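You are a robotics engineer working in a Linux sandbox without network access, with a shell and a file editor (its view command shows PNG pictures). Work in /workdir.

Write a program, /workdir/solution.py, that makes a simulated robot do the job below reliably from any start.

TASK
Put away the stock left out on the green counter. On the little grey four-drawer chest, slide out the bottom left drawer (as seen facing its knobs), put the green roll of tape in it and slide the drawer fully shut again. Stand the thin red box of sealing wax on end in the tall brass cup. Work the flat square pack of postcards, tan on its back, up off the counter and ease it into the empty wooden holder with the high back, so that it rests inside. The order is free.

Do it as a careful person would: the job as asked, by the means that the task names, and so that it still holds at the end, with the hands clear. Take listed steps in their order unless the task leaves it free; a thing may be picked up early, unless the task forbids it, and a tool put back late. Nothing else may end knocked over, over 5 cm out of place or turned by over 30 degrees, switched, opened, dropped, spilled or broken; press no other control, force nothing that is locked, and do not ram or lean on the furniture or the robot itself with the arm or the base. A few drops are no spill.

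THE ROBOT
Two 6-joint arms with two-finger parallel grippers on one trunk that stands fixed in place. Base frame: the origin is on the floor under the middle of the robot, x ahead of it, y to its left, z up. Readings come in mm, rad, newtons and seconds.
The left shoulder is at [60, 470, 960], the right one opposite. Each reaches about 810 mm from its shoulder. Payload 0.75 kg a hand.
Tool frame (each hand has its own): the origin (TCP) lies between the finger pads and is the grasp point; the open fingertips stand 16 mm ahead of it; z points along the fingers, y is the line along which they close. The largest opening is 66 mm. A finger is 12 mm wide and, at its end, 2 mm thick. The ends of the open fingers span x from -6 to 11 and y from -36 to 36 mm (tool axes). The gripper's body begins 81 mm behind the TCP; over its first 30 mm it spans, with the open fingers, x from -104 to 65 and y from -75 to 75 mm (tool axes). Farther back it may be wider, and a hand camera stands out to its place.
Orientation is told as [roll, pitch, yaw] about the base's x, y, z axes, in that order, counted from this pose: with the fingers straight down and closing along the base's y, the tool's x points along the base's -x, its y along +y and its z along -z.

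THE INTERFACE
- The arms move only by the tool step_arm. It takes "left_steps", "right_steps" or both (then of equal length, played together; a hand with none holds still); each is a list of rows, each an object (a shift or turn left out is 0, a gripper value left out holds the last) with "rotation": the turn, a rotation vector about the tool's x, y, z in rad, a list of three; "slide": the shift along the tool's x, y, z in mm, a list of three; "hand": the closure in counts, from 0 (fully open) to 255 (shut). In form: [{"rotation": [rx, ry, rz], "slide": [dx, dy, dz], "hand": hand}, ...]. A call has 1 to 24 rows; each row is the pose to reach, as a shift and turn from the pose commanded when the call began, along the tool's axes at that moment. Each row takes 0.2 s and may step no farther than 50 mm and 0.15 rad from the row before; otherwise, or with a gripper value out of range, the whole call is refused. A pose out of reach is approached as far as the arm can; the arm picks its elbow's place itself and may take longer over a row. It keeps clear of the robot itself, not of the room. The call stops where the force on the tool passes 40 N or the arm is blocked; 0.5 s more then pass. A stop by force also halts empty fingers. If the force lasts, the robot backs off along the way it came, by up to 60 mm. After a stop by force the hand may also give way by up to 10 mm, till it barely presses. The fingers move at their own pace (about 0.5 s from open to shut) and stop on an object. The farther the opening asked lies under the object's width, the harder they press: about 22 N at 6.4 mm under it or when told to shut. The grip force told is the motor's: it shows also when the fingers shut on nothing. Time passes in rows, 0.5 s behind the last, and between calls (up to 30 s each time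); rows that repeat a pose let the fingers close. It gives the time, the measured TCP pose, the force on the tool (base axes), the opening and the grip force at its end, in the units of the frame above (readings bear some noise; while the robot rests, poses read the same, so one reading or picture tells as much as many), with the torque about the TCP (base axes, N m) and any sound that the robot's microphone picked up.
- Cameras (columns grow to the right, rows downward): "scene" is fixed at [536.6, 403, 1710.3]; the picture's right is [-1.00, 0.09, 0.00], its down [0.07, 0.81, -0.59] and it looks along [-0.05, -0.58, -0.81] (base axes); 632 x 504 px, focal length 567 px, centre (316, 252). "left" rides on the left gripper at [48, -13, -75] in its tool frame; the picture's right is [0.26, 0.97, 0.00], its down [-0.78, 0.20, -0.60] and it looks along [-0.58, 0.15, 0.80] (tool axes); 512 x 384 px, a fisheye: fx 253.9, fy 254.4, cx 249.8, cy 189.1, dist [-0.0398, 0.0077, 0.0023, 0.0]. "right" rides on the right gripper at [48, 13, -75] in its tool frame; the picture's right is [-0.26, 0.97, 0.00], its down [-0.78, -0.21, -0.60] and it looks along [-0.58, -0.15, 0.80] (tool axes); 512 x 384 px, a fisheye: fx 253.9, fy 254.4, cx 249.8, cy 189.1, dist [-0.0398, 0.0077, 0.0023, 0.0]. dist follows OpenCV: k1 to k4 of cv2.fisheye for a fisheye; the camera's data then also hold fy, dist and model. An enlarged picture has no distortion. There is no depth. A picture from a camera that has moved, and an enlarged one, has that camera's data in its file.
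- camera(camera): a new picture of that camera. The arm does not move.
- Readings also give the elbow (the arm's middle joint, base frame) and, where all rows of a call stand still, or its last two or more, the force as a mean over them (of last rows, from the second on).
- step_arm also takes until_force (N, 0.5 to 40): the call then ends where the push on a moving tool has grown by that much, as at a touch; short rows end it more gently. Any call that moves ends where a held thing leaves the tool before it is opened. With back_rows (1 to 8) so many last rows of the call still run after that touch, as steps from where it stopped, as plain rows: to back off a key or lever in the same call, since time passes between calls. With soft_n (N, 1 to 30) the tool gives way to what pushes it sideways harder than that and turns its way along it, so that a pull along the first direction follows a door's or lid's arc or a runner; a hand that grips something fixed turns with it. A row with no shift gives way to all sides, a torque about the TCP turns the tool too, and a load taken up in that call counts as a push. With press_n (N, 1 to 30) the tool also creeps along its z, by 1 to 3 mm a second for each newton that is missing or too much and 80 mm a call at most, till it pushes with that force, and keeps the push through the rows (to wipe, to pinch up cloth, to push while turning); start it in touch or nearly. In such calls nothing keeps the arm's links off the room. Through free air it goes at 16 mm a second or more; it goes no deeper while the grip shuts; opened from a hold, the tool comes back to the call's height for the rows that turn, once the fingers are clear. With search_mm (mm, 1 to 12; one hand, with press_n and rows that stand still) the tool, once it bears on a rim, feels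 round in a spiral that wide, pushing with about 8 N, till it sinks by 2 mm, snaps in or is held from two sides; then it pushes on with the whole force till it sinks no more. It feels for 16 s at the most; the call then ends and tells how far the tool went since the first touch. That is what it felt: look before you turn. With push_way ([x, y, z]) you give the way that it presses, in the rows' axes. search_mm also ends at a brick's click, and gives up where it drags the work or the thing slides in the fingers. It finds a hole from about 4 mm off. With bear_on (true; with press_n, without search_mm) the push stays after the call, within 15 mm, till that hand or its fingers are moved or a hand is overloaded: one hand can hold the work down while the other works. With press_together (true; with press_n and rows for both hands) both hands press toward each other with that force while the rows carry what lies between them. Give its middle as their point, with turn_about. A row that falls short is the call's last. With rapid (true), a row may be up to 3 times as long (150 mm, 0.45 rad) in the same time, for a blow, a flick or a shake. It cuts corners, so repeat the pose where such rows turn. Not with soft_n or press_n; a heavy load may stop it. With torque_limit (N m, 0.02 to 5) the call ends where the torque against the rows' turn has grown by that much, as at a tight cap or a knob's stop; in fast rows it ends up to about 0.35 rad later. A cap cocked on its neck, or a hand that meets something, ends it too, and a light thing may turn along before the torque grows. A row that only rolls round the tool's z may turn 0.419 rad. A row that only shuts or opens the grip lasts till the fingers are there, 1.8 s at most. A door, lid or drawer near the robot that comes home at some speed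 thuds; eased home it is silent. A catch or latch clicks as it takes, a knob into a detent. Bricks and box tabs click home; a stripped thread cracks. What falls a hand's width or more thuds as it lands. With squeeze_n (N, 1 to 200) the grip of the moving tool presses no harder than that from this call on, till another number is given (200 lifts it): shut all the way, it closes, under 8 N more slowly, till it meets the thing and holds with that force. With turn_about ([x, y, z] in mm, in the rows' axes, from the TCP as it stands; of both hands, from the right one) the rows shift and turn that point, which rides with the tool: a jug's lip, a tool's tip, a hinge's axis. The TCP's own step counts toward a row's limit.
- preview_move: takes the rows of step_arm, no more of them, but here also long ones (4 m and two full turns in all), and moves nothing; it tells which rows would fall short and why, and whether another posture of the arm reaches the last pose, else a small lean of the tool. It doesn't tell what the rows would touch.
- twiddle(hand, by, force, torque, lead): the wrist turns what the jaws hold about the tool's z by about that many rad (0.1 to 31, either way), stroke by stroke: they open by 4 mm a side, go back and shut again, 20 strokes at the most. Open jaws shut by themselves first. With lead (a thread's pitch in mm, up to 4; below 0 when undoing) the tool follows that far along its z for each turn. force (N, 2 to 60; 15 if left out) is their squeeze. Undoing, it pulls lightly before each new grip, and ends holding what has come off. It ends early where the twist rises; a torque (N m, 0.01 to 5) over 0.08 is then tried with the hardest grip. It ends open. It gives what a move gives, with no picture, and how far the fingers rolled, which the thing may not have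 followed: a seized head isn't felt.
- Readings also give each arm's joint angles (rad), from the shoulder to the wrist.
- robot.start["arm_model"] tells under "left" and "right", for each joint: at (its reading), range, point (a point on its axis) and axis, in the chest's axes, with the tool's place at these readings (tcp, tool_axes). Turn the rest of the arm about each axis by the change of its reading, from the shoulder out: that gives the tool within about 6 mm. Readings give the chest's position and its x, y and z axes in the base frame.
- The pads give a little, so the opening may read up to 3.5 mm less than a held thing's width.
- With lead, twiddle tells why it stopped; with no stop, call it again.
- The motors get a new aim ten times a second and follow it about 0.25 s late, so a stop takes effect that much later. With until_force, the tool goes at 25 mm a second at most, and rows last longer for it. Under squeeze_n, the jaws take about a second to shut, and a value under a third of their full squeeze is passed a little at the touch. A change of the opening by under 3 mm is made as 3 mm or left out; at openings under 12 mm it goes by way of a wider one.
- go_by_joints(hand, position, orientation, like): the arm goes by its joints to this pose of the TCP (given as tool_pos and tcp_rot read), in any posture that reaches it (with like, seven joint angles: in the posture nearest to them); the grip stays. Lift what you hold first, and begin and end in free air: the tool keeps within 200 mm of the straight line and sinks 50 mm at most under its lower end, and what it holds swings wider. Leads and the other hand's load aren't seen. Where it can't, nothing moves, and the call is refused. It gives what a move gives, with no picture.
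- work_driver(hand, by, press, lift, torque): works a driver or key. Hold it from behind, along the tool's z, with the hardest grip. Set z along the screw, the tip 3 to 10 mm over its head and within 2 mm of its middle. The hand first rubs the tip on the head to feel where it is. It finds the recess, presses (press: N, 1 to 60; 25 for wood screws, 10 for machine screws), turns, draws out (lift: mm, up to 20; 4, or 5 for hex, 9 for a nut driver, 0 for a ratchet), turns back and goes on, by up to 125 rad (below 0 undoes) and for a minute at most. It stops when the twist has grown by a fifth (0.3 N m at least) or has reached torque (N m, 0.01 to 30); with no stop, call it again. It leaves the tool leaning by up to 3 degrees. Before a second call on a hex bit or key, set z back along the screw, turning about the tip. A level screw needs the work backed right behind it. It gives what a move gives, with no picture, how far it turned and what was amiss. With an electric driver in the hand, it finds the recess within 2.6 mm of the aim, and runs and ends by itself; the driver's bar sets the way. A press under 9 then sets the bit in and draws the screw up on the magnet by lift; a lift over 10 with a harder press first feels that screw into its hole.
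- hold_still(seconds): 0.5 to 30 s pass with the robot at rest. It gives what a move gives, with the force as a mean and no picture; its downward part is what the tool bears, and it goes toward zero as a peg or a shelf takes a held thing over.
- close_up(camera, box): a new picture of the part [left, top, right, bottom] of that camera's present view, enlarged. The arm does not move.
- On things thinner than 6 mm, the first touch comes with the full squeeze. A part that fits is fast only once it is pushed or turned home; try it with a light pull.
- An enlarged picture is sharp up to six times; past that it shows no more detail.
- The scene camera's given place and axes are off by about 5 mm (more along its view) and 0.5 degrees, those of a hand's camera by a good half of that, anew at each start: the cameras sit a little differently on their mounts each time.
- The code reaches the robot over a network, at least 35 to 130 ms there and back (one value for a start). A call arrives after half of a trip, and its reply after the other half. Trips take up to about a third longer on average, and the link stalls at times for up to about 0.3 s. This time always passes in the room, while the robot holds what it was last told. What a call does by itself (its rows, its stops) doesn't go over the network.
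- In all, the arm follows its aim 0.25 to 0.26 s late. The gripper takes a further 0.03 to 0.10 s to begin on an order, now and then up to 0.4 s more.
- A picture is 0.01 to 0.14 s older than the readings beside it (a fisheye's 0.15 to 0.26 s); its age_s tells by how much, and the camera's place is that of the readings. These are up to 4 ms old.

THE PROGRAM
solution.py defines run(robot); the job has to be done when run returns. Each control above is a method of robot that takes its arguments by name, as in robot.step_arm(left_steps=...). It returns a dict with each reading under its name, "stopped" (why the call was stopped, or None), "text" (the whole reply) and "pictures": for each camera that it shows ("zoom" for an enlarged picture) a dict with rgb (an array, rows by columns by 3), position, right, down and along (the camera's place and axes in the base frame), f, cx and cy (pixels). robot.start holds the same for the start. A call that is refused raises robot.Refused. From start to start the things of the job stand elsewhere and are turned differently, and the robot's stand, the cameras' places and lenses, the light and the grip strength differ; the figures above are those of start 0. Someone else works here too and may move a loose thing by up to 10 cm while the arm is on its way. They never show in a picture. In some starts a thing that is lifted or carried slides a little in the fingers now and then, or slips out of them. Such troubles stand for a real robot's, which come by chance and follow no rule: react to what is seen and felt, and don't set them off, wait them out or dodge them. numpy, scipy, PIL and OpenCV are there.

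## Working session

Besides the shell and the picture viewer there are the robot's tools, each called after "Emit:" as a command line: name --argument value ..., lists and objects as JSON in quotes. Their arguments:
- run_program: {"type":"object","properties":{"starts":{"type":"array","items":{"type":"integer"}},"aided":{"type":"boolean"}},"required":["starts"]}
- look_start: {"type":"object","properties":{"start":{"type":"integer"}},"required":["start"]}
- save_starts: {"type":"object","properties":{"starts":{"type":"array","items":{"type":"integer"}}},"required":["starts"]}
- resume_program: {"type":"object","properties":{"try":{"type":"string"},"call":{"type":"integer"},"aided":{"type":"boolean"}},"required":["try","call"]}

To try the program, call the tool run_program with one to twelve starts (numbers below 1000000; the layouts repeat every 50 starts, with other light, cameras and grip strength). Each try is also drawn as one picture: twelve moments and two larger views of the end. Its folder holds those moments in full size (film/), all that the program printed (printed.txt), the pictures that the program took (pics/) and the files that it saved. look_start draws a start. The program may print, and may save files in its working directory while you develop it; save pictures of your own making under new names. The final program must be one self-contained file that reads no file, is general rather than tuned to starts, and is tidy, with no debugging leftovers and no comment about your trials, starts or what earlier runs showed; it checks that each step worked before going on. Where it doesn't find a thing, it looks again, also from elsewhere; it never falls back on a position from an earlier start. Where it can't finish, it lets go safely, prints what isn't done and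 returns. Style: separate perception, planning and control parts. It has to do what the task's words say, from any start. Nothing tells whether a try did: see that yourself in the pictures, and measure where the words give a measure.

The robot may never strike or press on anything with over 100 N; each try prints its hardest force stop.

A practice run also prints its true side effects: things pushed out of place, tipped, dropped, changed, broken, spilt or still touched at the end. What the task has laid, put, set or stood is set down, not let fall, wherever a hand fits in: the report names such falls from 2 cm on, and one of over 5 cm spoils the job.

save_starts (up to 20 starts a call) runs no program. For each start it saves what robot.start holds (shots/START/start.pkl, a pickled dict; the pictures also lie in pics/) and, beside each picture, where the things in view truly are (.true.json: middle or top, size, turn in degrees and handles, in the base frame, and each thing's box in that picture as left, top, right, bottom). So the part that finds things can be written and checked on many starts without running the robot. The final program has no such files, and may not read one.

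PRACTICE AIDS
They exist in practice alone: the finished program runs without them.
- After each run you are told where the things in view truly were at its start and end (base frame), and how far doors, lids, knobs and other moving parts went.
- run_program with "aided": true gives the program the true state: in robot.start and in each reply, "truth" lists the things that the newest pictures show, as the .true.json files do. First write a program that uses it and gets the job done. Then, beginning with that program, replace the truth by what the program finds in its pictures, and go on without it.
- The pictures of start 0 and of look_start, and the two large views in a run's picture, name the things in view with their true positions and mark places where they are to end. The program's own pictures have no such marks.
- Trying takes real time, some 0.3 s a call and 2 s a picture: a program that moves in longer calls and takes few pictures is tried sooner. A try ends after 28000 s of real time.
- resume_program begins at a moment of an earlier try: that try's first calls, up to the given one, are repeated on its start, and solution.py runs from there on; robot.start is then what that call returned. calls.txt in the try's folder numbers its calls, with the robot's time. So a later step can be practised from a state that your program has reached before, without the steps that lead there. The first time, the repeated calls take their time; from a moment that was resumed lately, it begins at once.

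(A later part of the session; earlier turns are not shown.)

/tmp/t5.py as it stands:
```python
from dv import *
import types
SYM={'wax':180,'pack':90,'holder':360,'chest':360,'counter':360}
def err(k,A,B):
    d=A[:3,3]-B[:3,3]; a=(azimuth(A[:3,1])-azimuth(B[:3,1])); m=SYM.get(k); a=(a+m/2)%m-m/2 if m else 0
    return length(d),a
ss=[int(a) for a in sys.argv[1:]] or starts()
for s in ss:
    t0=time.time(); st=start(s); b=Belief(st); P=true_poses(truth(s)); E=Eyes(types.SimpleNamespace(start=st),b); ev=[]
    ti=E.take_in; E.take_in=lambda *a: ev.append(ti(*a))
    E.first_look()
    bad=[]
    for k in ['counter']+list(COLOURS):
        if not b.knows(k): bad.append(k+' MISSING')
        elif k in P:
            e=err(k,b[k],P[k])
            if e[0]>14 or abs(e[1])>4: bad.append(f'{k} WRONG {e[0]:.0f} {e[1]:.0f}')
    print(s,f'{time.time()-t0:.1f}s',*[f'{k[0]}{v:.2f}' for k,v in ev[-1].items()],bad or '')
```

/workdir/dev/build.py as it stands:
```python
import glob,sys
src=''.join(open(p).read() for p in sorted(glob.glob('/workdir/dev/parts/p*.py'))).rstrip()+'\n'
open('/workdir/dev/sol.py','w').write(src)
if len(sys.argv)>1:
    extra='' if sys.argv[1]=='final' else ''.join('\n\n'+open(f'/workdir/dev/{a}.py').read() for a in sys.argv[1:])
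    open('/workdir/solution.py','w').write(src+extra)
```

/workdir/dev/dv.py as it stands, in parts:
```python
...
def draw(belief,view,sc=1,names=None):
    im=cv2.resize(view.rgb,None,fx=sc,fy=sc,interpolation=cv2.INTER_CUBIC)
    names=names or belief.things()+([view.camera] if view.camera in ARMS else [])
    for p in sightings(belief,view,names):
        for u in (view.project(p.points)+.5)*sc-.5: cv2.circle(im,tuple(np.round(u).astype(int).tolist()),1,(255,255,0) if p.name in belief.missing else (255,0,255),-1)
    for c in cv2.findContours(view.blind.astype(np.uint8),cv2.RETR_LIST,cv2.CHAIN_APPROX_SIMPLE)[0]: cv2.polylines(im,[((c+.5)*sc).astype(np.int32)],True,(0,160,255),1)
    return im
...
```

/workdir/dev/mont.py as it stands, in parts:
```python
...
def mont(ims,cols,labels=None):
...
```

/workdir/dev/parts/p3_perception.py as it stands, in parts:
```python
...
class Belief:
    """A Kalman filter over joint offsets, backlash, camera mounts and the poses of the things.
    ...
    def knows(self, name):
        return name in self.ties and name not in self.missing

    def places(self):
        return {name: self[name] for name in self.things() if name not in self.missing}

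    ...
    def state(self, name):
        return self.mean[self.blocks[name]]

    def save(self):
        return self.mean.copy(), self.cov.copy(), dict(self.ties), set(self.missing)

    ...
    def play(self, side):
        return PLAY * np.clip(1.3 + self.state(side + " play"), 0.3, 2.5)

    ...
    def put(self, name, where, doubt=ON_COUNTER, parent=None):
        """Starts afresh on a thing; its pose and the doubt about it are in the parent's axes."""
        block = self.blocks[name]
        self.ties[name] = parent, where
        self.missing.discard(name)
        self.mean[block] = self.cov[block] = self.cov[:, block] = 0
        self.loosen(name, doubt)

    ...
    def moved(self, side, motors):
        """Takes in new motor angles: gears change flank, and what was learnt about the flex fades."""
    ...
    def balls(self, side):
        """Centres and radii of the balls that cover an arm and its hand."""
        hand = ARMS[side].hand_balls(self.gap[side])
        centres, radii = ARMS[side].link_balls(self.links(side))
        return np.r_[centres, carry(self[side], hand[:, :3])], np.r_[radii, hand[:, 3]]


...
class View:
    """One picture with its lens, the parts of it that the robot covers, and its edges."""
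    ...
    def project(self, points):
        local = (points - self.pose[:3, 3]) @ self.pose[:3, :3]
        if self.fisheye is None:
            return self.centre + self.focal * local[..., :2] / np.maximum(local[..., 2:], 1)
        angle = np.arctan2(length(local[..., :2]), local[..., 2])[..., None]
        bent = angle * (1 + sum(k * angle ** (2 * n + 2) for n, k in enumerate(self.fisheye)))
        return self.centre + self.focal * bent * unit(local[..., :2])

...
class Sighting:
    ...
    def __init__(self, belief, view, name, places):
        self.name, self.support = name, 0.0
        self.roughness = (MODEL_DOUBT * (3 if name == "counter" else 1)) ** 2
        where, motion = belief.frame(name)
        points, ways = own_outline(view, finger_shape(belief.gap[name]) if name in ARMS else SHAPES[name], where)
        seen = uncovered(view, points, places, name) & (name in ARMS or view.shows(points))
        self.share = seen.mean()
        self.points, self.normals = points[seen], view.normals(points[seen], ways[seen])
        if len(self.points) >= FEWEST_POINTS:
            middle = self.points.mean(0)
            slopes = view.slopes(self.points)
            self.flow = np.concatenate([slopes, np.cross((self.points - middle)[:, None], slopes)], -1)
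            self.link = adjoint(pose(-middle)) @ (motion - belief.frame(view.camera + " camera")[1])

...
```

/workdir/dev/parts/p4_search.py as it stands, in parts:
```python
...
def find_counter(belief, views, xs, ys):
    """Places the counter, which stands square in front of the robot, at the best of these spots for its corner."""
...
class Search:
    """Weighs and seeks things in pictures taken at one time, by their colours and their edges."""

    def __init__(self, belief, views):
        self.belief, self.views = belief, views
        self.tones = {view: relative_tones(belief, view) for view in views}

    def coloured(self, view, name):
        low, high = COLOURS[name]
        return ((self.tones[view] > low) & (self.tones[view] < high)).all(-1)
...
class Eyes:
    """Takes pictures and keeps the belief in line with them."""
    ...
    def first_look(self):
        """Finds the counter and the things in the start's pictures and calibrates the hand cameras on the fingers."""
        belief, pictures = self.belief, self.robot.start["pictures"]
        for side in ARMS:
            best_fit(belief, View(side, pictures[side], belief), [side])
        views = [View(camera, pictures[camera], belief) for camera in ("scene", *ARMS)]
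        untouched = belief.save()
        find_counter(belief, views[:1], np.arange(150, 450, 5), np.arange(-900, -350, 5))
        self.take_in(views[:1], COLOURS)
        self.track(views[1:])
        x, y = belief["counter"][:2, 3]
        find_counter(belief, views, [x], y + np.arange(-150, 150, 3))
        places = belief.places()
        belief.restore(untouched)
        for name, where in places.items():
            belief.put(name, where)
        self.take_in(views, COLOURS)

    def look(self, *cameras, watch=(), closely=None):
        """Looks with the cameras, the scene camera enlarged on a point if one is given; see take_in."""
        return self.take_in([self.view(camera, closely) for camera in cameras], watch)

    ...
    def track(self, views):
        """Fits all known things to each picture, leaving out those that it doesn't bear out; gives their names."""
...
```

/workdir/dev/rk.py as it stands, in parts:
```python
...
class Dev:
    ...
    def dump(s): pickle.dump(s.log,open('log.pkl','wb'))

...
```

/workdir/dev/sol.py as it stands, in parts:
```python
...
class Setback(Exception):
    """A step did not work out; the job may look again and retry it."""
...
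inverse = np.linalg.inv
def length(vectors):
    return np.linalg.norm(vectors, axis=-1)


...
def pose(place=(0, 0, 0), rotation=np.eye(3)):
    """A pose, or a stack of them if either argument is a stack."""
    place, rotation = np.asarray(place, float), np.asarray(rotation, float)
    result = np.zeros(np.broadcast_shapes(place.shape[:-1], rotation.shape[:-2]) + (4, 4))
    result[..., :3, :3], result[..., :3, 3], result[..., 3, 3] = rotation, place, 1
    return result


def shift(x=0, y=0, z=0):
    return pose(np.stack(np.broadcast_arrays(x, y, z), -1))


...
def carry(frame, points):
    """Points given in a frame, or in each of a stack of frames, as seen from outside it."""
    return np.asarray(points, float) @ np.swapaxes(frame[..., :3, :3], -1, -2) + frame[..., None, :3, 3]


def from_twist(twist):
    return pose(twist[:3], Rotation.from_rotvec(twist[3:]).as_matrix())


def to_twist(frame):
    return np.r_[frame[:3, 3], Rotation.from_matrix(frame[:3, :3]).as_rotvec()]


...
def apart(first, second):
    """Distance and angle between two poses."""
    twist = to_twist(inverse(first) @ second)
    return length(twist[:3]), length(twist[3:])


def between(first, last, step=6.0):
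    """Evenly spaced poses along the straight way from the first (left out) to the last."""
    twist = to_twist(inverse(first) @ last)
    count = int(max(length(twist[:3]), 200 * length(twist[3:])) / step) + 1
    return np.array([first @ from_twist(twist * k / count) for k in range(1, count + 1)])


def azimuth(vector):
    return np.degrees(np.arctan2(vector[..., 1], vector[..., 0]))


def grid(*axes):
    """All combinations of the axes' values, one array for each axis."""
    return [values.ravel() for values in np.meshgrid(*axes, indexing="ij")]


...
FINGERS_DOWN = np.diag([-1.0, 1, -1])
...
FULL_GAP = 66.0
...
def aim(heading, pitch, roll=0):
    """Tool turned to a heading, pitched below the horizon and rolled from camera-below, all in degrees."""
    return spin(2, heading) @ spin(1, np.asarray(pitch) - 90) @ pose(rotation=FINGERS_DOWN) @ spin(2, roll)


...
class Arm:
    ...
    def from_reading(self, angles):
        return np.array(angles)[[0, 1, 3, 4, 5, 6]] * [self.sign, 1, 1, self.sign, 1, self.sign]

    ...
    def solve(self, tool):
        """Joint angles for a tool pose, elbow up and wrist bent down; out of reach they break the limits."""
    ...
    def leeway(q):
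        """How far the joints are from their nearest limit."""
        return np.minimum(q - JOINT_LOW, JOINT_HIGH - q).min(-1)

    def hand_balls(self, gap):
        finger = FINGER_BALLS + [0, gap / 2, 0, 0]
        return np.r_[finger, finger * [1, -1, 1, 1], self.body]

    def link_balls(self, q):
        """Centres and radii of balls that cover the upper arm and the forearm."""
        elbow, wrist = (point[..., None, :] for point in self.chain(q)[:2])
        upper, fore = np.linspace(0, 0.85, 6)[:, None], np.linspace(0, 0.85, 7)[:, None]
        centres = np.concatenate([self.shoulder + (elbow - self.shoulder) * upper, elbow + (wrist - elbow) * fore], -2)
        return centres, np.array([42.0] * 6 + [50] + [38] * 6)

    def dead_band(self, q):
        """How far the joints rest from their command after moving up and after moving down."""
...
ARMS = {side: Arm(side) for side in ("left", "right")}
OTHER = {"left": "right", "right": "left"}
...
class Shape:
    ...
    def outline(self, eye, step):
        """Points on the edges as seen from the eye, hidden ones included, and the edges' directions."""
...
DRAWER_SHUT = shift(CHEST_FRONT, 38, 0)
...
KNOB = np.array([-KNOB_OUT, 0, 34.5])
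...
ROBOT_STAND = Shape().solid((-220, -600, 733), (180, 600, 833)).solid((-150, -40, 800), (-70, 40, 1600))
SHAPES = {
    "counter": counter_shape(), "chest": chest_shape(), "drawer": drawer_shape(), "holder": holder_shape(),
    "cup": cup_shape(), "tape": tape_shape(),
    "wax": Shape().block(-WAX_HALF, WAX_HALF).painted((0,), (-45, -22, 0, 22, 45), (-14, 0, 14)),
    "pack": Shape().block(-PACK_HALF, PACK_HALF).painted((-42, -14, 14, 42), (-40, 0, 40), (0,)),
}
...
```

View /workdir/start0/pics/000_scene.png

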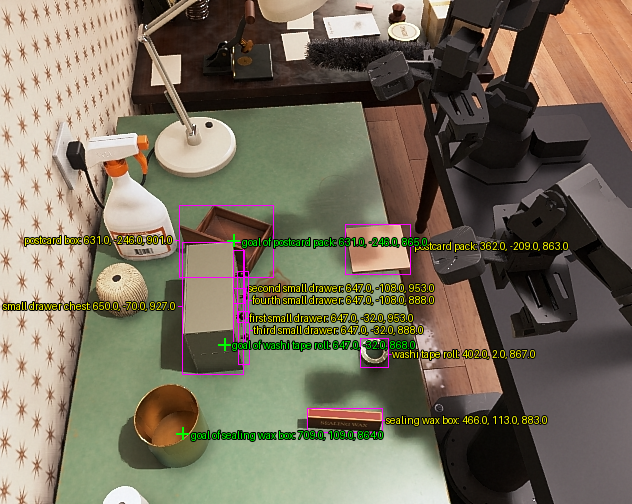

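```bash
cd /workdir/dev; python3 - <<'E'
import re
p='parts/p4_search.py'; s=open(p).read()
s=s.replace("find_counter(belief, views, [x], y + np.arange(-150, 150, 3))","find_counter(belief, views, x + np.arange(-72, 73, 4), y + np.arange(-150, 150, 4))")
open(p,'w').write(s)
p='parts/p3_perception.py'; s=open(p).read()
s=s.replace("self.share = seen.mean()","self.share = seen.sum() / max(len(seen), 1)")
open(p,'w').write(s)
E
cat > parts/p5_planning.py <<'E'
# ======================================================================================================
# Planning: room to move, and ways through it
# ======================================================================================================

BODY_MARGIN = 8.0
TRAVEL_MARGIN = 22.0
JOINT_REACH = np.array([600, 600, 450, 170, 200, 110])


def joint_line(corners, step):
    """Joint angles along straight lines through the corners (the first left out), about a step of the hand apart."""
    return np.concatenate([np.linspace(a, b, int(length((b - a) * JOINT_REACH) / step) + 2)[1:]
                           for a, b in zip(corners, corners[1:])])


class Room:
    """What one arm has to keep clear of, with its fingers opened to a gap and perhaps a load in them.

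    The load is a thing's name and its pose in the tool's frame; it defaults to what the hand holds.
    """

    def __init__(self, belief, side, gap=None, load=None, ignore=()):
        self.belief, self.side, self.arm = belief, side, ARMS[side]
        self.flex = from_twist(belief.state(side))
        held = belief.held(side)
        load = load or held and (held, inverse(belief[side]) @ belief[held])
        self.balls = self.arm.hand_balls(belief.gap[side] if gap is None else gap)
        self.balls[-len(self.arm.body):, 3] += BODY_MARGIN
        if load:
            skin = carry(load[1], SHAPES[load[0]].outline(np.zeros(3), 14)[0])
            self.balls = np.r_[self.balls, np.c_[skin, np.zeros(len(skin))]]
        self.obstacles = [(ROBOT_STAND, np.eye(4))] + [
            (SHAPES[name], inverse(where)) for name, where in belief.places().items()
            if name not in (*ignore, held, load and load[0])]
        self.other_arm = [part[np.r_[:13, -10:0]] for part in belief.balls(OTHER[side])]

    def joints(self, tools):
        return self.arm.solve(tools @ inverse(self.flex))

    def clearance(self, q):
        """The least distance from anything, for each row of joint angles."""
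        links, link_radii = self.arm.link_balls(q)
        centres = np.concatenate([links, carry(self.arm.tool(q) @ self.flex, self.balls[:, :3])], -2)
        radii = np.r_[link_radii + BODY_MARGIN, self.balls[:, 3]]
        distances = [shape.distance(carry(into, centres)) for shape, into in self.obstacles]
        distances += [length(centres - centre) - radius - 20 for centre, radius in zip(*self.other_arm)]
        return (np.min(distances, axis=0) - radii).min(-1)

    def ease(self, *stages):
        """For each candidate, the least of its stages' clearances and joint leeways (0.01 rad counts as 1 mm)."""
        joints = [self.joints(tools) for tools in stages]
        ease = 100 * np.min([self.arm.leeway(q) for q in joints], axis=0)
        for q in joints:
            open_still = np.flatnonzero(ease > 0)
            for chunk in np.array_split(open_still, len(open_still) // 400 + 1):
                ease[chunk] = np.minimum(ease[chunk], self.clearance(q[chunk]))
        return ease

    def route(self, goal):
        """Corners of a free way in joint space from where the arm is to the goal; straight if that will do."""
        start, chance = self.belief.links(self.side), np.random.default_rng(0)
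        ways = [[start, goal]]
        for spread, count in itertools.product((0.12, 0.25, 0.45), (1, 2)):
            for _ in range(60):
                mixes = np.sort(chance.uniform(0, 1, (count, 1)), axis=0)
                vias = start + (goal - start) * mixes + spread * (chance.normal(size=(count, 6)) - np.eye(6)[1])
                if self.arm.leeway(vias).min() > 0:
                    ways.append([start, *vias, goal])
        ways.sort(key=lambda corners: length(np.diff(corners, axis=0) * JOINT_REACH).sum())
        ends = self.clearance(np.array([start, goal]))
        for corners in ways:
            path = joint_line(corners, 25)
            from_ends = length((path[:, None] - [start, goal]) * JOINT_REACH)
            if (self.clearance(path) > np.minimum((ends - 2 + 0.15 * from_ends).min(1), TRAVEL_MARGIN)).all():
                return corners
        raise Setback(f"the {self.side} arm has no free way")


def choose(merits, eases, what):
    """The number of the best candidate among those that have room."""
    if not (eases > 0).any():
        raise Setback(f"there is no room to {what}")
    return int(np.where(eases > 0, merits, -np.inf).argmax())


def heading_to(side, point):
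    return azimuth(point - ARMS[side].shoulder)


def nearer_side(point):
    return "left" if point[1] > 0 else "right"


E
cat > parts/p7_control.py <<'E'
# ======================================================================================================
# Control: one arm and its gripper
# ======================================================================================================

STILL = np.array([1, 1, 1.3, 4, 3, 6]) / 1000
MOST_ROWS = 24


class Hand:
    """Moves an arm so that its tool, as the belief has it, goes where it is told.

    The joints stick: each rests off its command, to one side after moving up and to the other after moving
    down. Commands lead by that lag, which is learnt as the arm goes, and by the play of the gears.
    """

    def __init__(self, robot, belief, side):
        self.robot, self.belief, self.side, self.arm = robot, belief, side, ARMS[side]
        self.reply, self.command, self.lag_error = robot.start, None, np.zeros((2, 6))
        self._anchor()

    @property
    def tool(self):
        return self.belief[self.side]

    @property
    def gap(self):
        return self.belief.gap[self.side]

    def room(self, **how):
        return Room(self.belief, self.side, **how)

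    def travel(self, tool):
        """Goes to a pose by any free way."""
        room = self.room()
        self._follow(joint_line(room.route(room.joints(tool)), 40))

    def move(self, *tools, step=6.0, touching=False):
        """Goes straight through the poses; in free air it then works off what is left of the error."""
        tools = (self.tool, *tools)
        path = self.room().joints(np.concatenate([between(a, b, step) for a, b in zip(tools, tools[1:])]))
        if self.arm.leeway(path).min() < -0.09:
            raise Setback(f"the {self.side} arm cannot reach")
        self._follow(path, learn=not touching)
        for _ in range(0 if touching else 3):
            if (np.abs(path[-1] - self.belief.links(self.side)) > 1.5 * STILL).any():
                self._follow(path[-1:])

    def open(self, gap=FULL_GAP, rows=2):
        """Opens or narrows the fingers to a gap, the more slowly the more rows it takes."""
        gaps = np.linspace(self.gap, gap, rows + 1)[1:]
        self._call([{"hand": int(np.clip(255 * (1 - part / FULL_GAP), 0, 255))} for part in gaps], squeeze_n=200)

    def shut(self, force=200):
        """Shuts the fingers and gives the gap at which they stop."""
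        self._call([{"hand": 255}] * 3, squeeze_n=force)
        return self.gap

    def _lag(self, motors, ways):
        up, down = self.arm.dead_band(motors) + self.lag_error
        return (up + down) / 2 + ways * (up - down) / 2

    def _follow(self, path, learn=True):
        """Runs through true joint angles."""
        belief, side = self.belief, self.side
        reached, motors, ways = belief.links(side), belief.motors[side], np.zeros(6)
        turning, commands = motors, []
        for goal in path:
            change = goal - reached
            moving = (np.abs(change) > STILL) | (np.sign(change) == ways)
            turning = np.where(moving & (np.sign(change) == -ways), motors, turning)
            reached, ways = np.where(moving, goal, reached), np.where(moving, np.sign(change), ways)
            motors = np.where(moving, goal - belief.state(side + " joints") + belief.play(side) * ways, motors)
            commands.append(motors - self._lag(motors, ways))
        belief.moved(side, turning)
        self._drive(commands)
        if learn:
            short = np.clip(belief.motors[side] - motors, -0.012, 0.012)
            self.lag_error += 0.8 * short * [ways > 0, ways < 0]

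    def _drive(self, commands):
        tools = [self.command]
        for tool in self.arm.tool(np.array(commands)):
            distance, angle = apart(tools[-1], tool)
            tools += list(between(tools[-1], tool, 28)) if distance > 48 or angle > 0.14 else [tool]
        for first in range(1, len(tools), MOST_ROWS):
            batch = tools[first:first + MOST_ROWS]
            twists = [to_twist(inverse(self.command) @ tool) for tool in batch]
            self.command = batch[-1]
            self._call([{"slide": twist[:3].tolist(), "rotation": twist[3:].tolist()} for twist in twists])

    def _call(self, rows, **options):
        self._read(self.robot.step_arm(**{self.side + "_steps": rows}, **options))
        stopped = self.reply["stopped"]
        if stopped:
            self._anchor()
            raise Setback(f"the {self.side} arm was stopped: {stopped}")

    def _anchor(self):
        """Gives the arm a known command under which it stays where it is."""
        motors = self.belief.motors[self.side]
        self.command = self.arm.tool(motors - self._lag(motors, 0))
        orientation = Rotation.from_matrix(self.command[:3, :3] @ FINGERS_DOWN).as_euler("xyz")
        self._read(self.robot.go_by_joints(hand=self.side, position=self.command[:3, 3].tolist(),
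                                           orientation=orientation.tolist(), like=self.reply[self.side + "_joint angles"]))

    def _read(self, reply):
        self.reply = reply
        for side, arm in ARMS.items():
            self.belief.moved(side, arm.from_reading(reply[side + "_joint angles"]))
            self.belief.gap[side] = reply[side + "_opening"]


E
cat > harness.py <<'E'
# ---- dev harness: logs only
import pickle as _pk, copy as _cp, time as _tm, traceback as _tb
_LOG = []; _TRUTH = {}; _OUT = None
np.set_printoptions(precision=1, suppress=True, linewidth=200)
def say(*a, loud=False):
    global _OUT
    _OUT = _OUT or open('out.txt', 'w')
    print(*a, file=_OUT, flush=True)
    if loud: print(*a)
class _Rec:
    def __init__(s, robot):
        s._r = robot; s.start = robot.start; s.Refused = robot.Refused; s.n = 0; s._note(robot.start)
    def _note(s, r):
        for t in r.get('truth') or []: _TRUTH[t['name'] + ('_top' if 'top' in t else '')] = t
    def __getattr__(s, k):
        def f(**kw):
            r = getattr(s._r, k)(**kw); s.n += 1; s._note(r)
            _LOG.append(dict(kind='call', n=s.n, call=k, kw=kw, r={a: b for a, b in r.items() if a != 'pictures'}))
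            if r.get('stopped') or 'out of reach' in r['text'] or 'sound' in r['text'].lower():
                say('  !', s.n, k, r.get('stopped'), [l for l in r['text'].split('\n') if 'reach' in l or 'sound' in l.lower()])
            return r
        return f
_N = {'chest': ('small drawer chest', 67.5), 'holder': ('postcard box', 41.25), 'pack': ('postcard pack', 0), 'wax': ('sealing wax box', 0), 'cup': ('brass cup', 50), 'tape': ('washi tape roll', 0)}
def _errs(b):
    o = []
    for k, (n, z) in _N.items():
        if b.knows(k) and n in _TRUTH: o.append(f"{k[0:2]}{(carry(b[k], [[0, 0, z]])[0] - _TRUTH[n]['centre']).round().astype(int).tolist()}".replace(' ', ''))
    return ' '.join(o)
_view_init = View.__init__
def _vi(s, camera, picture, belief):
    _view_init(s, camera, picture, belief); s.picture = picture
View.__init__ = _vi
def _wrap_look(name):
    old = getattr(Eyes, name)
    def f(s, views, *a, **k):
        if getattr(s, '_in', 0): return old(s, views, *a, **k)
        b0 = _cp.deepcopy(s.belief); t = _tm.time(); s._in = 1
        try: ev = old(s, views, *a, **k)
        finally: s._in = 0
        n = sum(e['kind'] == 'look' for e in _LOG)
        _LOG.append(dict(kind='look', i=n, fn=name, before=b0, after=_cp.deepcopy(s.belief), pics=[(v.camera, v.picture) for v in views], args=(a, k), truth=dict(_TRUTH), tumbled=set(s.tumbled), stowed=set(s.stowed)))
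        say(f'look {n} call {s.robot.n} {name}', [v.camera for v in views], f'{_tm.time() - t:.1f}s', {k: round(float(v), 2) for k, v in ev.items()} if isinstance(ev, dict) else ev, s.belief.missing or '', _errs(s.belief))
        return ev
    setattr(Eyes, name, f)
for _n in ('take_in', 'track', 'find_held', 'find_drawer'):
    if hasattr(Eyes, _n): _wrap_look(_n)
_follow = Hand._follow
def _fo(s, path, learn=True):
    try: _follow(s, path, learn)
    finally:
        goal = s.arm.tool(path[-1]); now = s.arm.tool(s.belief.links(s.side))
        say(f'  {s.side[0]} {s.robot.n} rows {len(path)} to', goal[:3, 3], 'err', now[:3, 3] - goal[:3, 3], 'q', (s.belief.links(s.side) - path[-1]) * 1000, 'F', np.round(s.reply[s.side + '_ft_force']), 'gap', s.gap, '' if learn else 'touch')
Hand._follow = _fo
_sb = Setback.__init__
def _sbi(s, *a): _sb(s, *a); say('SETBACK', *a, loud=True)
Setback.__init__ = _sbi
def _harness(fn):
    def run(robot):
        try: fn(_Rec(robot))
        except Exception: say(_tb.format_exc(), loud=True)
        finally:
            for e in _LOG:
                for k in ('before', 'after'):
                    if k in e: e[k] = e[k].__dict__
            _pk.dump(_LOG, open('log.pkl', 'wb'))
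    return run
E
cat > exp1.py <<'E'
def _exp(robot):
    belief = Belief(robot.start); eyes = Eyes(robot, belief); eyes.first_look()
    hand = Hand(robot, belief, 'right')
    belief.put('drawer', DRAWER_SHUT, [0.3, 0.3, 0.3, 0.002, 0.002, 0.002], 'chest')
    def knob(h, p, back=0, out=0): return belief['chest'] @ DRAWER_SHUT @ pose(KNOB - out * X) @ aim(h, p) @ shift(-3, 0, -8 - back)
    h, p = grid(range(0, 41, 5), range(15, 61, 5))
    room = hand.room(gap=26, ignore=('drawer',))
    ease = room.ease(knob(h, p), knob(h, p, 50), knob(h, p, 0, 50))
    say(ease.reshape(9, -1))
    k = choose(np.minimum(ease, 8) - 0.1 * h - 0.05 * abs(p - 35), ease, 'take the knob'); h, p = h[k], p[k]; say(h, p, ease[k])
    hand.open(26)
    hand.travel(knob(h, p, 50)); eyes.look('right', 'scene', closely=belief['chest'][:3, 3], watch=['chest'])
    hand.move(knob(h, p, 20)); eyes.look('right')
    hand.move(knob(h, p, 0), step=4); eyes.look('right')
    hand.move(knob(h, p, 0), step=4); eyes.look('right')
    say('gap', hand.shut(10))
    eyes.look('right')
    hand.move(knob(h, p, 0, 25), step=3, touching=True)
    belief.put('drawer', shift(-25) @ DRAWER_SHUT, [6, 0.3, 0.3, 0.002, 0.002, 0.002], 'chest'); eyes.look('right', 'scene', closely=belief['chest'][:3, 3])
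    hand.move(knob(h, p, 0, 50), step=3, touching=True)
    belief.put('drawer', shift(-50) @ DRAWER_SHUT, [6, 0.3, 0.3, 0.002, 0.002, 0.002], 'chest'); eyes.look('right', 'scene', closely=belief['chest'][:3, 3])
    say(_TRUTH.get('third small drawer'))
    hand.open(30)
    hand.move(knob(h, p, 50, 50)); eyes.look('right', 'scene', closely=belief['chest'][:3, 3])
    c = carry(belief['drawer'], [[20, 0, 40]])[0]
    for hh, pp, d in ((25, 60, 50), (25, 75, 40), (50, 70, 60)):
        T = pose(c) @ aim(hh, pp) @ shift(0, 0, -d - 30)
        if hand.room().ease(T[None])[0] > 0:
            hand.open(66); hand.travel(T); eyes.look('right')
    left = Hand(robot, belief, 'left')
    hand.travel(shift(300, -250, 1100) @ aim(0, 80))
    for hh, pp, d in ((-60, 45, 60), (-45, 60, 60)):
        T = pose(c) @ aim(hh, pp) @ shift(0, 0, -d - 30)
        if left.room().ease(T[None])[0] > 0:
            left.travel(T); eyes.look('left')
    left.travel(shift(300, 250, 1100) @ aim(0, 80))
    whole = View('scene', robot.start['pictures']['scene'], belief); u = whole.project(c)
    eyes.track([View('scene', robot.close_up(camera='scene', box=[int(u[0] - 52), int(u[1] - 42), int(u[0] + 52), int(u[1] + 42)])['pictures']['zoom'], belief)])
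run = _harness(_exp)
E
cat > show.py <<'E'
"""show.py RUN out.png cols scale look[:k]... [raw] : overlays of logged looks"""
from dv import *
def load(run):
    L=pickle.load(open(f'/workdir/runs/{run}/log.pkl','rb'))
    for e in L:
        for k in ('before','after'):
            if k in e: b=Belief.__new__(Belief); b.__dict__=e[k]; e[k]=b
    return L
def looks(run): return [e for e in load(run) if e['kind']=='look']
if __name__=='__main__':
    run,out,cols,sc=sys.argv[1:5]; sc=float(sc); LL=looks(run); ims=[];lab=[]
    a=sys.argv[5:]; raw='raw' in a; when='before' if 'before' in a else 'after'
    for w in [x for x in a if x[0].isdigit()]:
        i,_,k=w.partition(':'); e=LL[int(i)]
        for j,(cam,pic) in enumerate(e['pics']):
            if k and int(k)!=j: continue
            v=View(cam,pic,e[when]); s2=sc*512/v.rgb.shape[1]
            ims.append(cv2.resize(v.rgb,None,fx=s2,fy=s2,interpolation=cv2.INTER_CUBIC) if raw else draw(e[when],v,s2)); lab.append(f'{i}:{j} {cam}')
    save(out,mont(ims,int(cols),lab))
E
python3 build.py harness exp1; ./py /tmp/t5.py 11 16 41 0
```

```text
11 11.4s c0.68 h0.57 c0.42 p1.64 w0.78 t1.13 
16 10.1s c0.64 h0.87 c0.28 p1.46 w0.64 t1.15 
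41 10.7s c0.59 h0.50 c0.40 p1.46 w0.73 t1.16 
0 9.5s c0.73 h0.35 c0.30 p1.32 w0.64 t1.02 
```

Emit:
run_program --starts '[8]' --aided true

```text
start 8: the program ran to its end; ended at 60 s after 44 calls; force stops 0; side effects: none; picture: runs/008_start8/film.png
truly, at the start (base frame, mm): third small drawer middle [647.0, -32.0, 888.0], slid to 0.0 (shut 0.0, open 50.0); washi tape roll middle [473.0, 156.0, 867.0], turned -156.0 degrees; third small drawer tray top [647.0, -32.0, 868.0], turned -90.0 degrees; sealing wax box middle [445.0, 97.0, 883.0], turned -88.0 degrees; postcard pack middle [362.0, -209.0, 863.0], turned -90.0 degrees; postcard box top [575.0, -220.0, 865.0], turned -1.0 degrees; brass cup middle [575.0, 146.0, 910.0], turned -40.0 degrees; cash key middle [551.0, 347.0, 965.0], slid to -0.0 (shut 0.0, open 3.0); postcard box middle [575.0, -220.0, 901.0], turned -1.0 degrees; second small drawer middle [647.0, -108.0, 953.0], slid to 0.0 (shut 0.0, open 50.0); three key middle [551.0, 392.0, 965.0], slid to -0.0 (shut 0.0, open 3.0); add key middle [593.0, 347.0, 965.0], slid to -0.0 (shut 0.0, open 3.0); first small drawer middle [647.0, -32.0, 953.0], slid to 0.0 (shut 0.0, open 50.0); small drawer chest middle [650.0, -70.0, 927.0], turned -90.0 degrees
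truly, at the end (base frame, mm): third small drawer middle [598.0, -31.0, 888.0], slid to 50.0 (shut 0.0, open 50.0); washi tape roll middle [473.0, 156.0, 867.0], turned -156.0 degrees; third small drawer tray top [598.0, -31.0, 868.0], turned -90.0 degrees; sealing wax box middle [445.0, 97.0, 883.0], turned -88.0 degrees; postcard pack middle [362.0, -209.0, 863.0], turned -90.0 degrees; postcard box top [575.0, -220.0, 865.0], turned -1.0 degrees; cash key middle [551.0, 347.0, 965.0], slid to -0.0 (shut 0.0, open 3.0); three key middle [551.0, 392.0, 965.0], slid to -0.0 (shut 0.0, open 3.0); zero key middle [509.0, 470.0, 965.0], slid to -0.0 (shut 0.0, open 3.0); add key middle [593.0, 347.0, 965.0], slid to -0.0 (shut 0.0, open 3.0); two key middle [551.0, 431.0, 965.0], slid to -0.0 (shut 0.0, open 3.0); six key middle [593.0, 392.0, 965.0], slid to -0.0 (shut 0.0, open 3.0); brass cup middle [575.0, 146.0, 910.0], turned -40.0 degrees; postcard box middle [575.0, -220.0, 901.0], turned -1.0 degrees; one key middle [551.0, 470.0, 965.0], slid to -0.0 (shut 0.0, open 3.0); five key middle [593.0, 431.0, 965.0], slid to -0.0 (shut 0.0, open 3.0)
truly, parts that move: third small drawer slides from 0 (shut) to 50 (open) mm: 0 at the start, 0 to 50 on the way, 50 at the end; cash key slides from 0 (shut) to 3 (open) mm: -0 at the start, -0 to -0 on the way, -0 at the end; second small drawer slides from 0 (shut) to 50 (open) mm: 0 at the start, 0 to 0 on the way, 0 at the end; three key slides from 0 (shut) to 3 (open) mm: -0 at the start, -0 to -0 on the way, -0 at the end; add key slides from 0 (shut) to 3 (open) mm: -0 at the start, -0 to -0 on the way, -0 at the end; first small drawer slides from 0 (shut) to 50 (open) mm: 0 at the start, 0 to 0 on the way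, 0 at the end; fourth small drawer slides from 0 (shut) to 50 (open) mm: 0 at the start, 0 to 0 on the way, 0 at the end; spray bottle trigger turns from 0 (shut) to 20 (open) degrees: -0 at the start, -0 to -0 on the way, -0 at the end
```

```bash
cd /workdir/dev; cat ../runs/008_start8/out.txt; ./py show.py 008_start8 /tmp/a.png 3 1 2 3 4 5 6 7 8
```

```text
look 0 call 0 take_in ['scene'] 1.9s {'chest': 0.45, 'holder': 0.28, 'cup': 0.39, 'pack': 0.53, 'wax': 0.43, 'tape': 0.2}  ch[4,-9,0] ho[3,-10,0] pa[2,-9,0] wa[2,-10,0] cu[4,-6,0] ta[3,-10,0]
look 1 call 0 track ['left', 'right'] 0.4s set()  ch[3,-4,0] ho[2,-4,0] pa[1,-3,0] wa[0,-4,0] cu[3,-1,0] ta[1,-3,0]
look 2 call 0 take_in ['scene', 'left', 'right'] 5.8s {'chest': 0.96, 'holder': 0.61, 'cup': 0.65, 'pack': 1.35, 'wax': 0.65, 'tape': 0.56}  ch[1,0,0] ho[0,0,0] pa[-1,0,1] wa[-1,0,0] cu[1,3,0] ta[-1,1,0]
[[-11.6  -2.2   1.7   1.7   1.7   1.8   1.9 -22.3 -22.3 -22.3]
 [-11.6  -2.2   0.5   0.5   0.5   0.5   0.7  -0.7 -22.3 -22.3]
 [-11.5  -2.2  -0.7  -0.7  -0.7  -0.6  -0.5  -0.3 -22.3 -22.3]
 [-11.5  -2.2  -1.8  -1.8  -1.8  -1.7  -1.6  -1.4  -5.2 -22.3]
 [-11.5  -2.7  -2.8  -2.8  -2.8  -2.7  -2.6  -2.5  -2.2 -22.3]
 [-11.5  -3.6  -3.7  -3.7  -3.7  -3.7  -3.6  -3.4  -4.2 -22.3]
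 [-11.5  -4.4  -4.5  -0.   -4.6  -4.5  -4.4  -7.2  -9.1 -22.3]
 [ -1.5  -5.2  -8.1 -11.1  -2.8  -5.2 -10.  -13.  -13.1 -22.3]
 [-14.8 -12.6 -11.3 -17.8  -9.1 -11.  -15.9 -17.7 -15.5 -22.3]]
0 35 1.7166858850638493
  r 3 rows 12 to [558.4 -31.1 930.2] err [-1.2  0.2  0.1] q [ 0.3 -1.2 -3.6 15.9  4.7 -8.8] F [-15. -20.   1.] gap 26.0 
look 3 call 5 take_in ['right', 'scene'] 1.0s {'chest': 0.58}  ch[1,1,0] ho[0,0,0] pa[-1,1,1] wa[-2,1,0] cu[1,3,0] ta[-1,2,0]
  r 6 rows 6 to [582.2 -30.1 912.5] err [-0.1  1.  -1.5] q [ 0.5  3.  -0.8 -0.4 -3.7  3.8] F [-18. -21.   2.] gap 26.0 
  r 7 rows 1 to [582.2 -30.1 912.5] err [-0.  -0.3 -2. ] q [ 0.5  5.  -3.8 -0.4  4.3 -3.2] F [-2. -3. -8.] gap 26.0 
  r 8 rows 1 to [582.2 -30.1 912.5] err [0.1 0.1 0.1] q [ 0.5  2.  -3.8 -0.4  3.3 -7.2] F [19. 27. -5.] gap 26.0 
  r 9 rows 1 to [582.2 -30.1 912.5] err [-0.5  0.1  0.5] q [ 0.5 -3.   4.2 -0.4 -1.7  8.8] F [19. 26. -4.] gap 26.0 
look 4 call 10 take_in ['right'] 2.3s {'holder': 0.03}  ch[1,1,1] ho[0,0,0] pa[-1,1,1] wa[-2,1,0] cu[1,4,0] ta[-1,2,0]
  r 11 rows 6 to [598.6 -30.9 902.1] err [-1.4  0.5 -1.5] q [ 0.4 -3.5  7.8  7.7 -4.4 -3.7] F [-20. -24.   1.] gap 26.0 
  r 12 rows 1 to [598.6 -30.9 902.1] err [-0.2  1.1  1.4] q [ 0.4 -0.5 -5.2  7.7  0.8 -8.7] F [-19. -24.   2.] gap 26.0 
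  r 13 rows 1 to [598.6 -30.9 902.1] err [ 1.  -0.6  2.4] q [  0.4  -0.5  -1.7 -12.5   2.8  -2.3] F [11. 15.  1.] gap 26.0 
  r 14 rows 1 to [598.6 -30.9 902.1] err [-2.7 -3.5 -8.8] q [ 0.4 -0.5 23.3 -2.3  2.8  0.7] F [ 8. 11. -4.] gap 26.0 
look 5 call 15 take_in ['right'] 0.1s {}  ch[1,1,1] ho[1,1,0] pa[0,2,1] wa[-1,1,0] cu[2,4,0] ta[0,3,0]
  r 16 rows 4 to [599.4 -29.9 903. ] err [-0.3  0.8 -1.3] q [ 0.6  2.2 -0.4  1.3 -2.5 -7.5] F [-19. -24.   2.] gap 26.0 
  r 17 rows 1 to [599.4 -29.9 903. ] err [0.  1.2 5. ] q [ 0.6 -7.1 -0.4  1.3 -2.5  8.6] F [15. 19. -6.] gap 26.0 
  r 18 rows 1 to [599.4 -29.9 903. ] err [-0.1  1.1 -0.5] q [ 0.6  2.2 -2.4  1.3 -2.5  1.5] F [-17. -22.   2.] gap 26.0 
  r 19 rows 1 to [599.4 -29.9 903. ] err [0.1 1.7 0.7] q [ 0.6  2.2 -6.4  4.3 -2.5 -8.5] F [-1.  0. -7.] gap 26.0 
look 6 call 20 take_in ['right'] 0.1s {}  ch[1,1,1] ho[1,1,0] pa[0,1,1] wa[-1,1,0] cu[2,4,0] ta[0,3,0]
gap 11.2
look 7 call 22 take_in ['right'] 0.1s {}  ch[1,0,0] ho[1,1,0] pa[0,1,1] wa[-1,1,0] cu[2,4,0] ta[0,3,0]
  r 23 rows 9 to [574.7 -29.6 903.6] err [ 0.4 -0.8 -2.2] q [-0.7  4.  -0.8 -1.7  1.7 -6.9] F [20. 26.  0.] gap 11.2 touch
look 8 call 25 take_in ['right', 'scene'] 0.3s {}  ch[1,0,1] ho[1,0,0] pa[0,1,1] wa[-1,1,0] cu[2,4,0] ta[0,2,0]
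  r 26 rows 9 to [549.8 -30.4 902.8] err [ 0.1  0.3 -0.8] q [ -0.6  -2.6  10.4 -10.4 -11.8   1.6] F [17. 24.  1.] gap 11.2 touch
look 9 call 28 take_in ['right', 'scene'] 0.3s {}  ch[1,1,1] ho[1,0,0] pa[0,1,1] wa[-1,1,0] cu[1,3,0] ta[0,2,0]
{'name': 'third small drawer', 'centre': [598.0, -31.0, 888.0], 'handles': [[555.0, -31.0, 895.0]], 'moves': 'slides', 'axis': [-1.0, 0.01, 0.0], 'now': 50.0, 'shut_open': [0.0, 50.0]}
  r 30 rows 9 to [509.  -30.5 931.6] err [-0.5  0.1  0.6] q [ 2.  -1.6  4.5 -9.8  0.   0.4] F [14. 21. -5.] gap 30.2 
  r 31 rows 1 to [509.  -30.5 931.6] err [0.3 0.3 1.3] q [-0.8 -1.1 -3.2  4.9  0.  -0.6] F [-11. -18.   1.] gap 30.2 
  r 32 rows 1 to [509.  -30.5 931.6] err [ 0.2  0.2 -1.2] q [ -0.8   2.9  -3.2   4.9   0.  -10.6] F [-0.  1.  5.] gap 30.2 
  r 33 rows 1 to [509.  -30.5 931.6] err [ 0.6 -1.3 -2.3] q [-0.8  2.9  4.5 -8.8  0.   2.4] F [13. 21. -4.] gap 30.2 
look 10 call 35 take_in ['right', 'scene'] 0.3s {}  ch[0,1,1] ho[1,0,0] pa[0,1,1] wa[-1,0,0] cu[1,3,0] ta[-1,2,0]
  r 37 rows 9 to [549.6 -48.  971.8] err [ 0.8 -2.1  0.7] q [  0.4  -4.2   6.5 -13.3  -1.1   4.3] F [-22. -22.  -7.] gap 66.0 
look 11 call 38 take_in ['right'] 0.2s {}  ch[1,1,1] ho[1,1,0] pa[0,1,1] wa[0,1,0] cu[1,3,0] ta[0,2,0]
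  r 40 rows 18 to [ 300.6 -248.4 1101.8] err [-2.6 -0.6  1.4] q [  3.2 -12.2   8.    2.6  -3.8  -1.5] F [10.  9.  6.] gap 66.0 
  l 41 rows 12 to [554.6  24.6 963.5] err [-1.   1.9 -3. ] q [ 1.  -2.4 10.6  2.2 -0.3 -2.2] F [ 3. -2.  5.] gap 66.0 
look 12 call 42 take_in ['left'] 0.2s {}  ch[0,3,1] ho[0,2,0] pa[-1,2,0] wa[-2,2,0] cu[-1,4,0] ta[-2,3,0]
  l 43 rows 17 to [ 299.3  249.9 1100.4] err [-0.9 -0.1  5.1] q [ 0.7 -7.9 -8.4 -4.9  3.9  5.7] F [ 9. -9.  6.] gap 66.0 
look 13 call 44 track ['scene'] 0.3s {'drawer'}  ch[0,3,1] ho[0,2,0] pa[-1,2,0] wa[-2,2,0] cu[-1,4,0] ta[-2,3,0]
```

View /tmp/a.png

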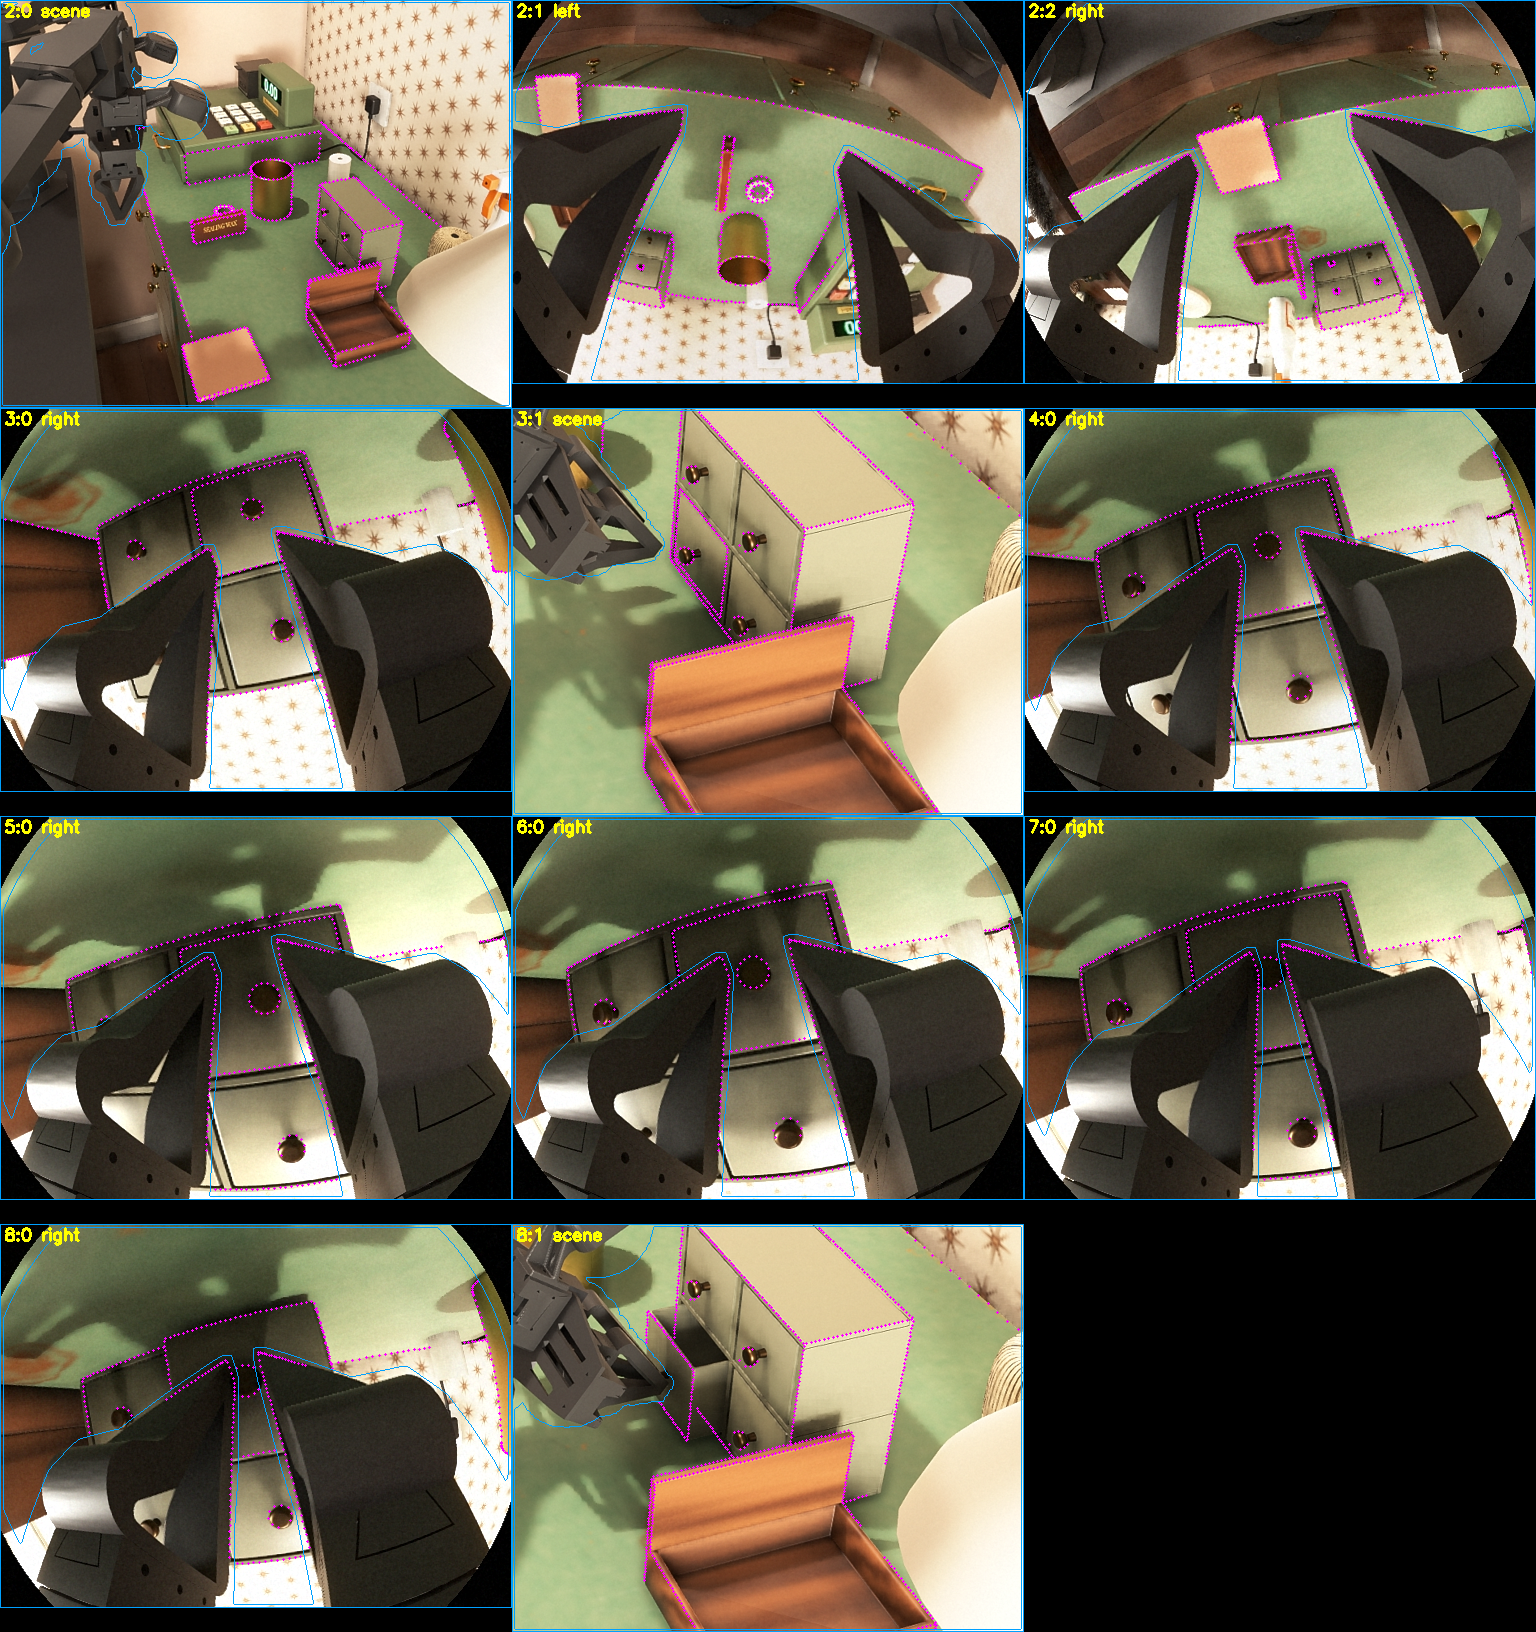

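```bash
cd /workdir/dev; ./py show.py 008_start8 /tmp/a.png 2 1.6 10 11 12 13 raw
```

```text
(no output)
```

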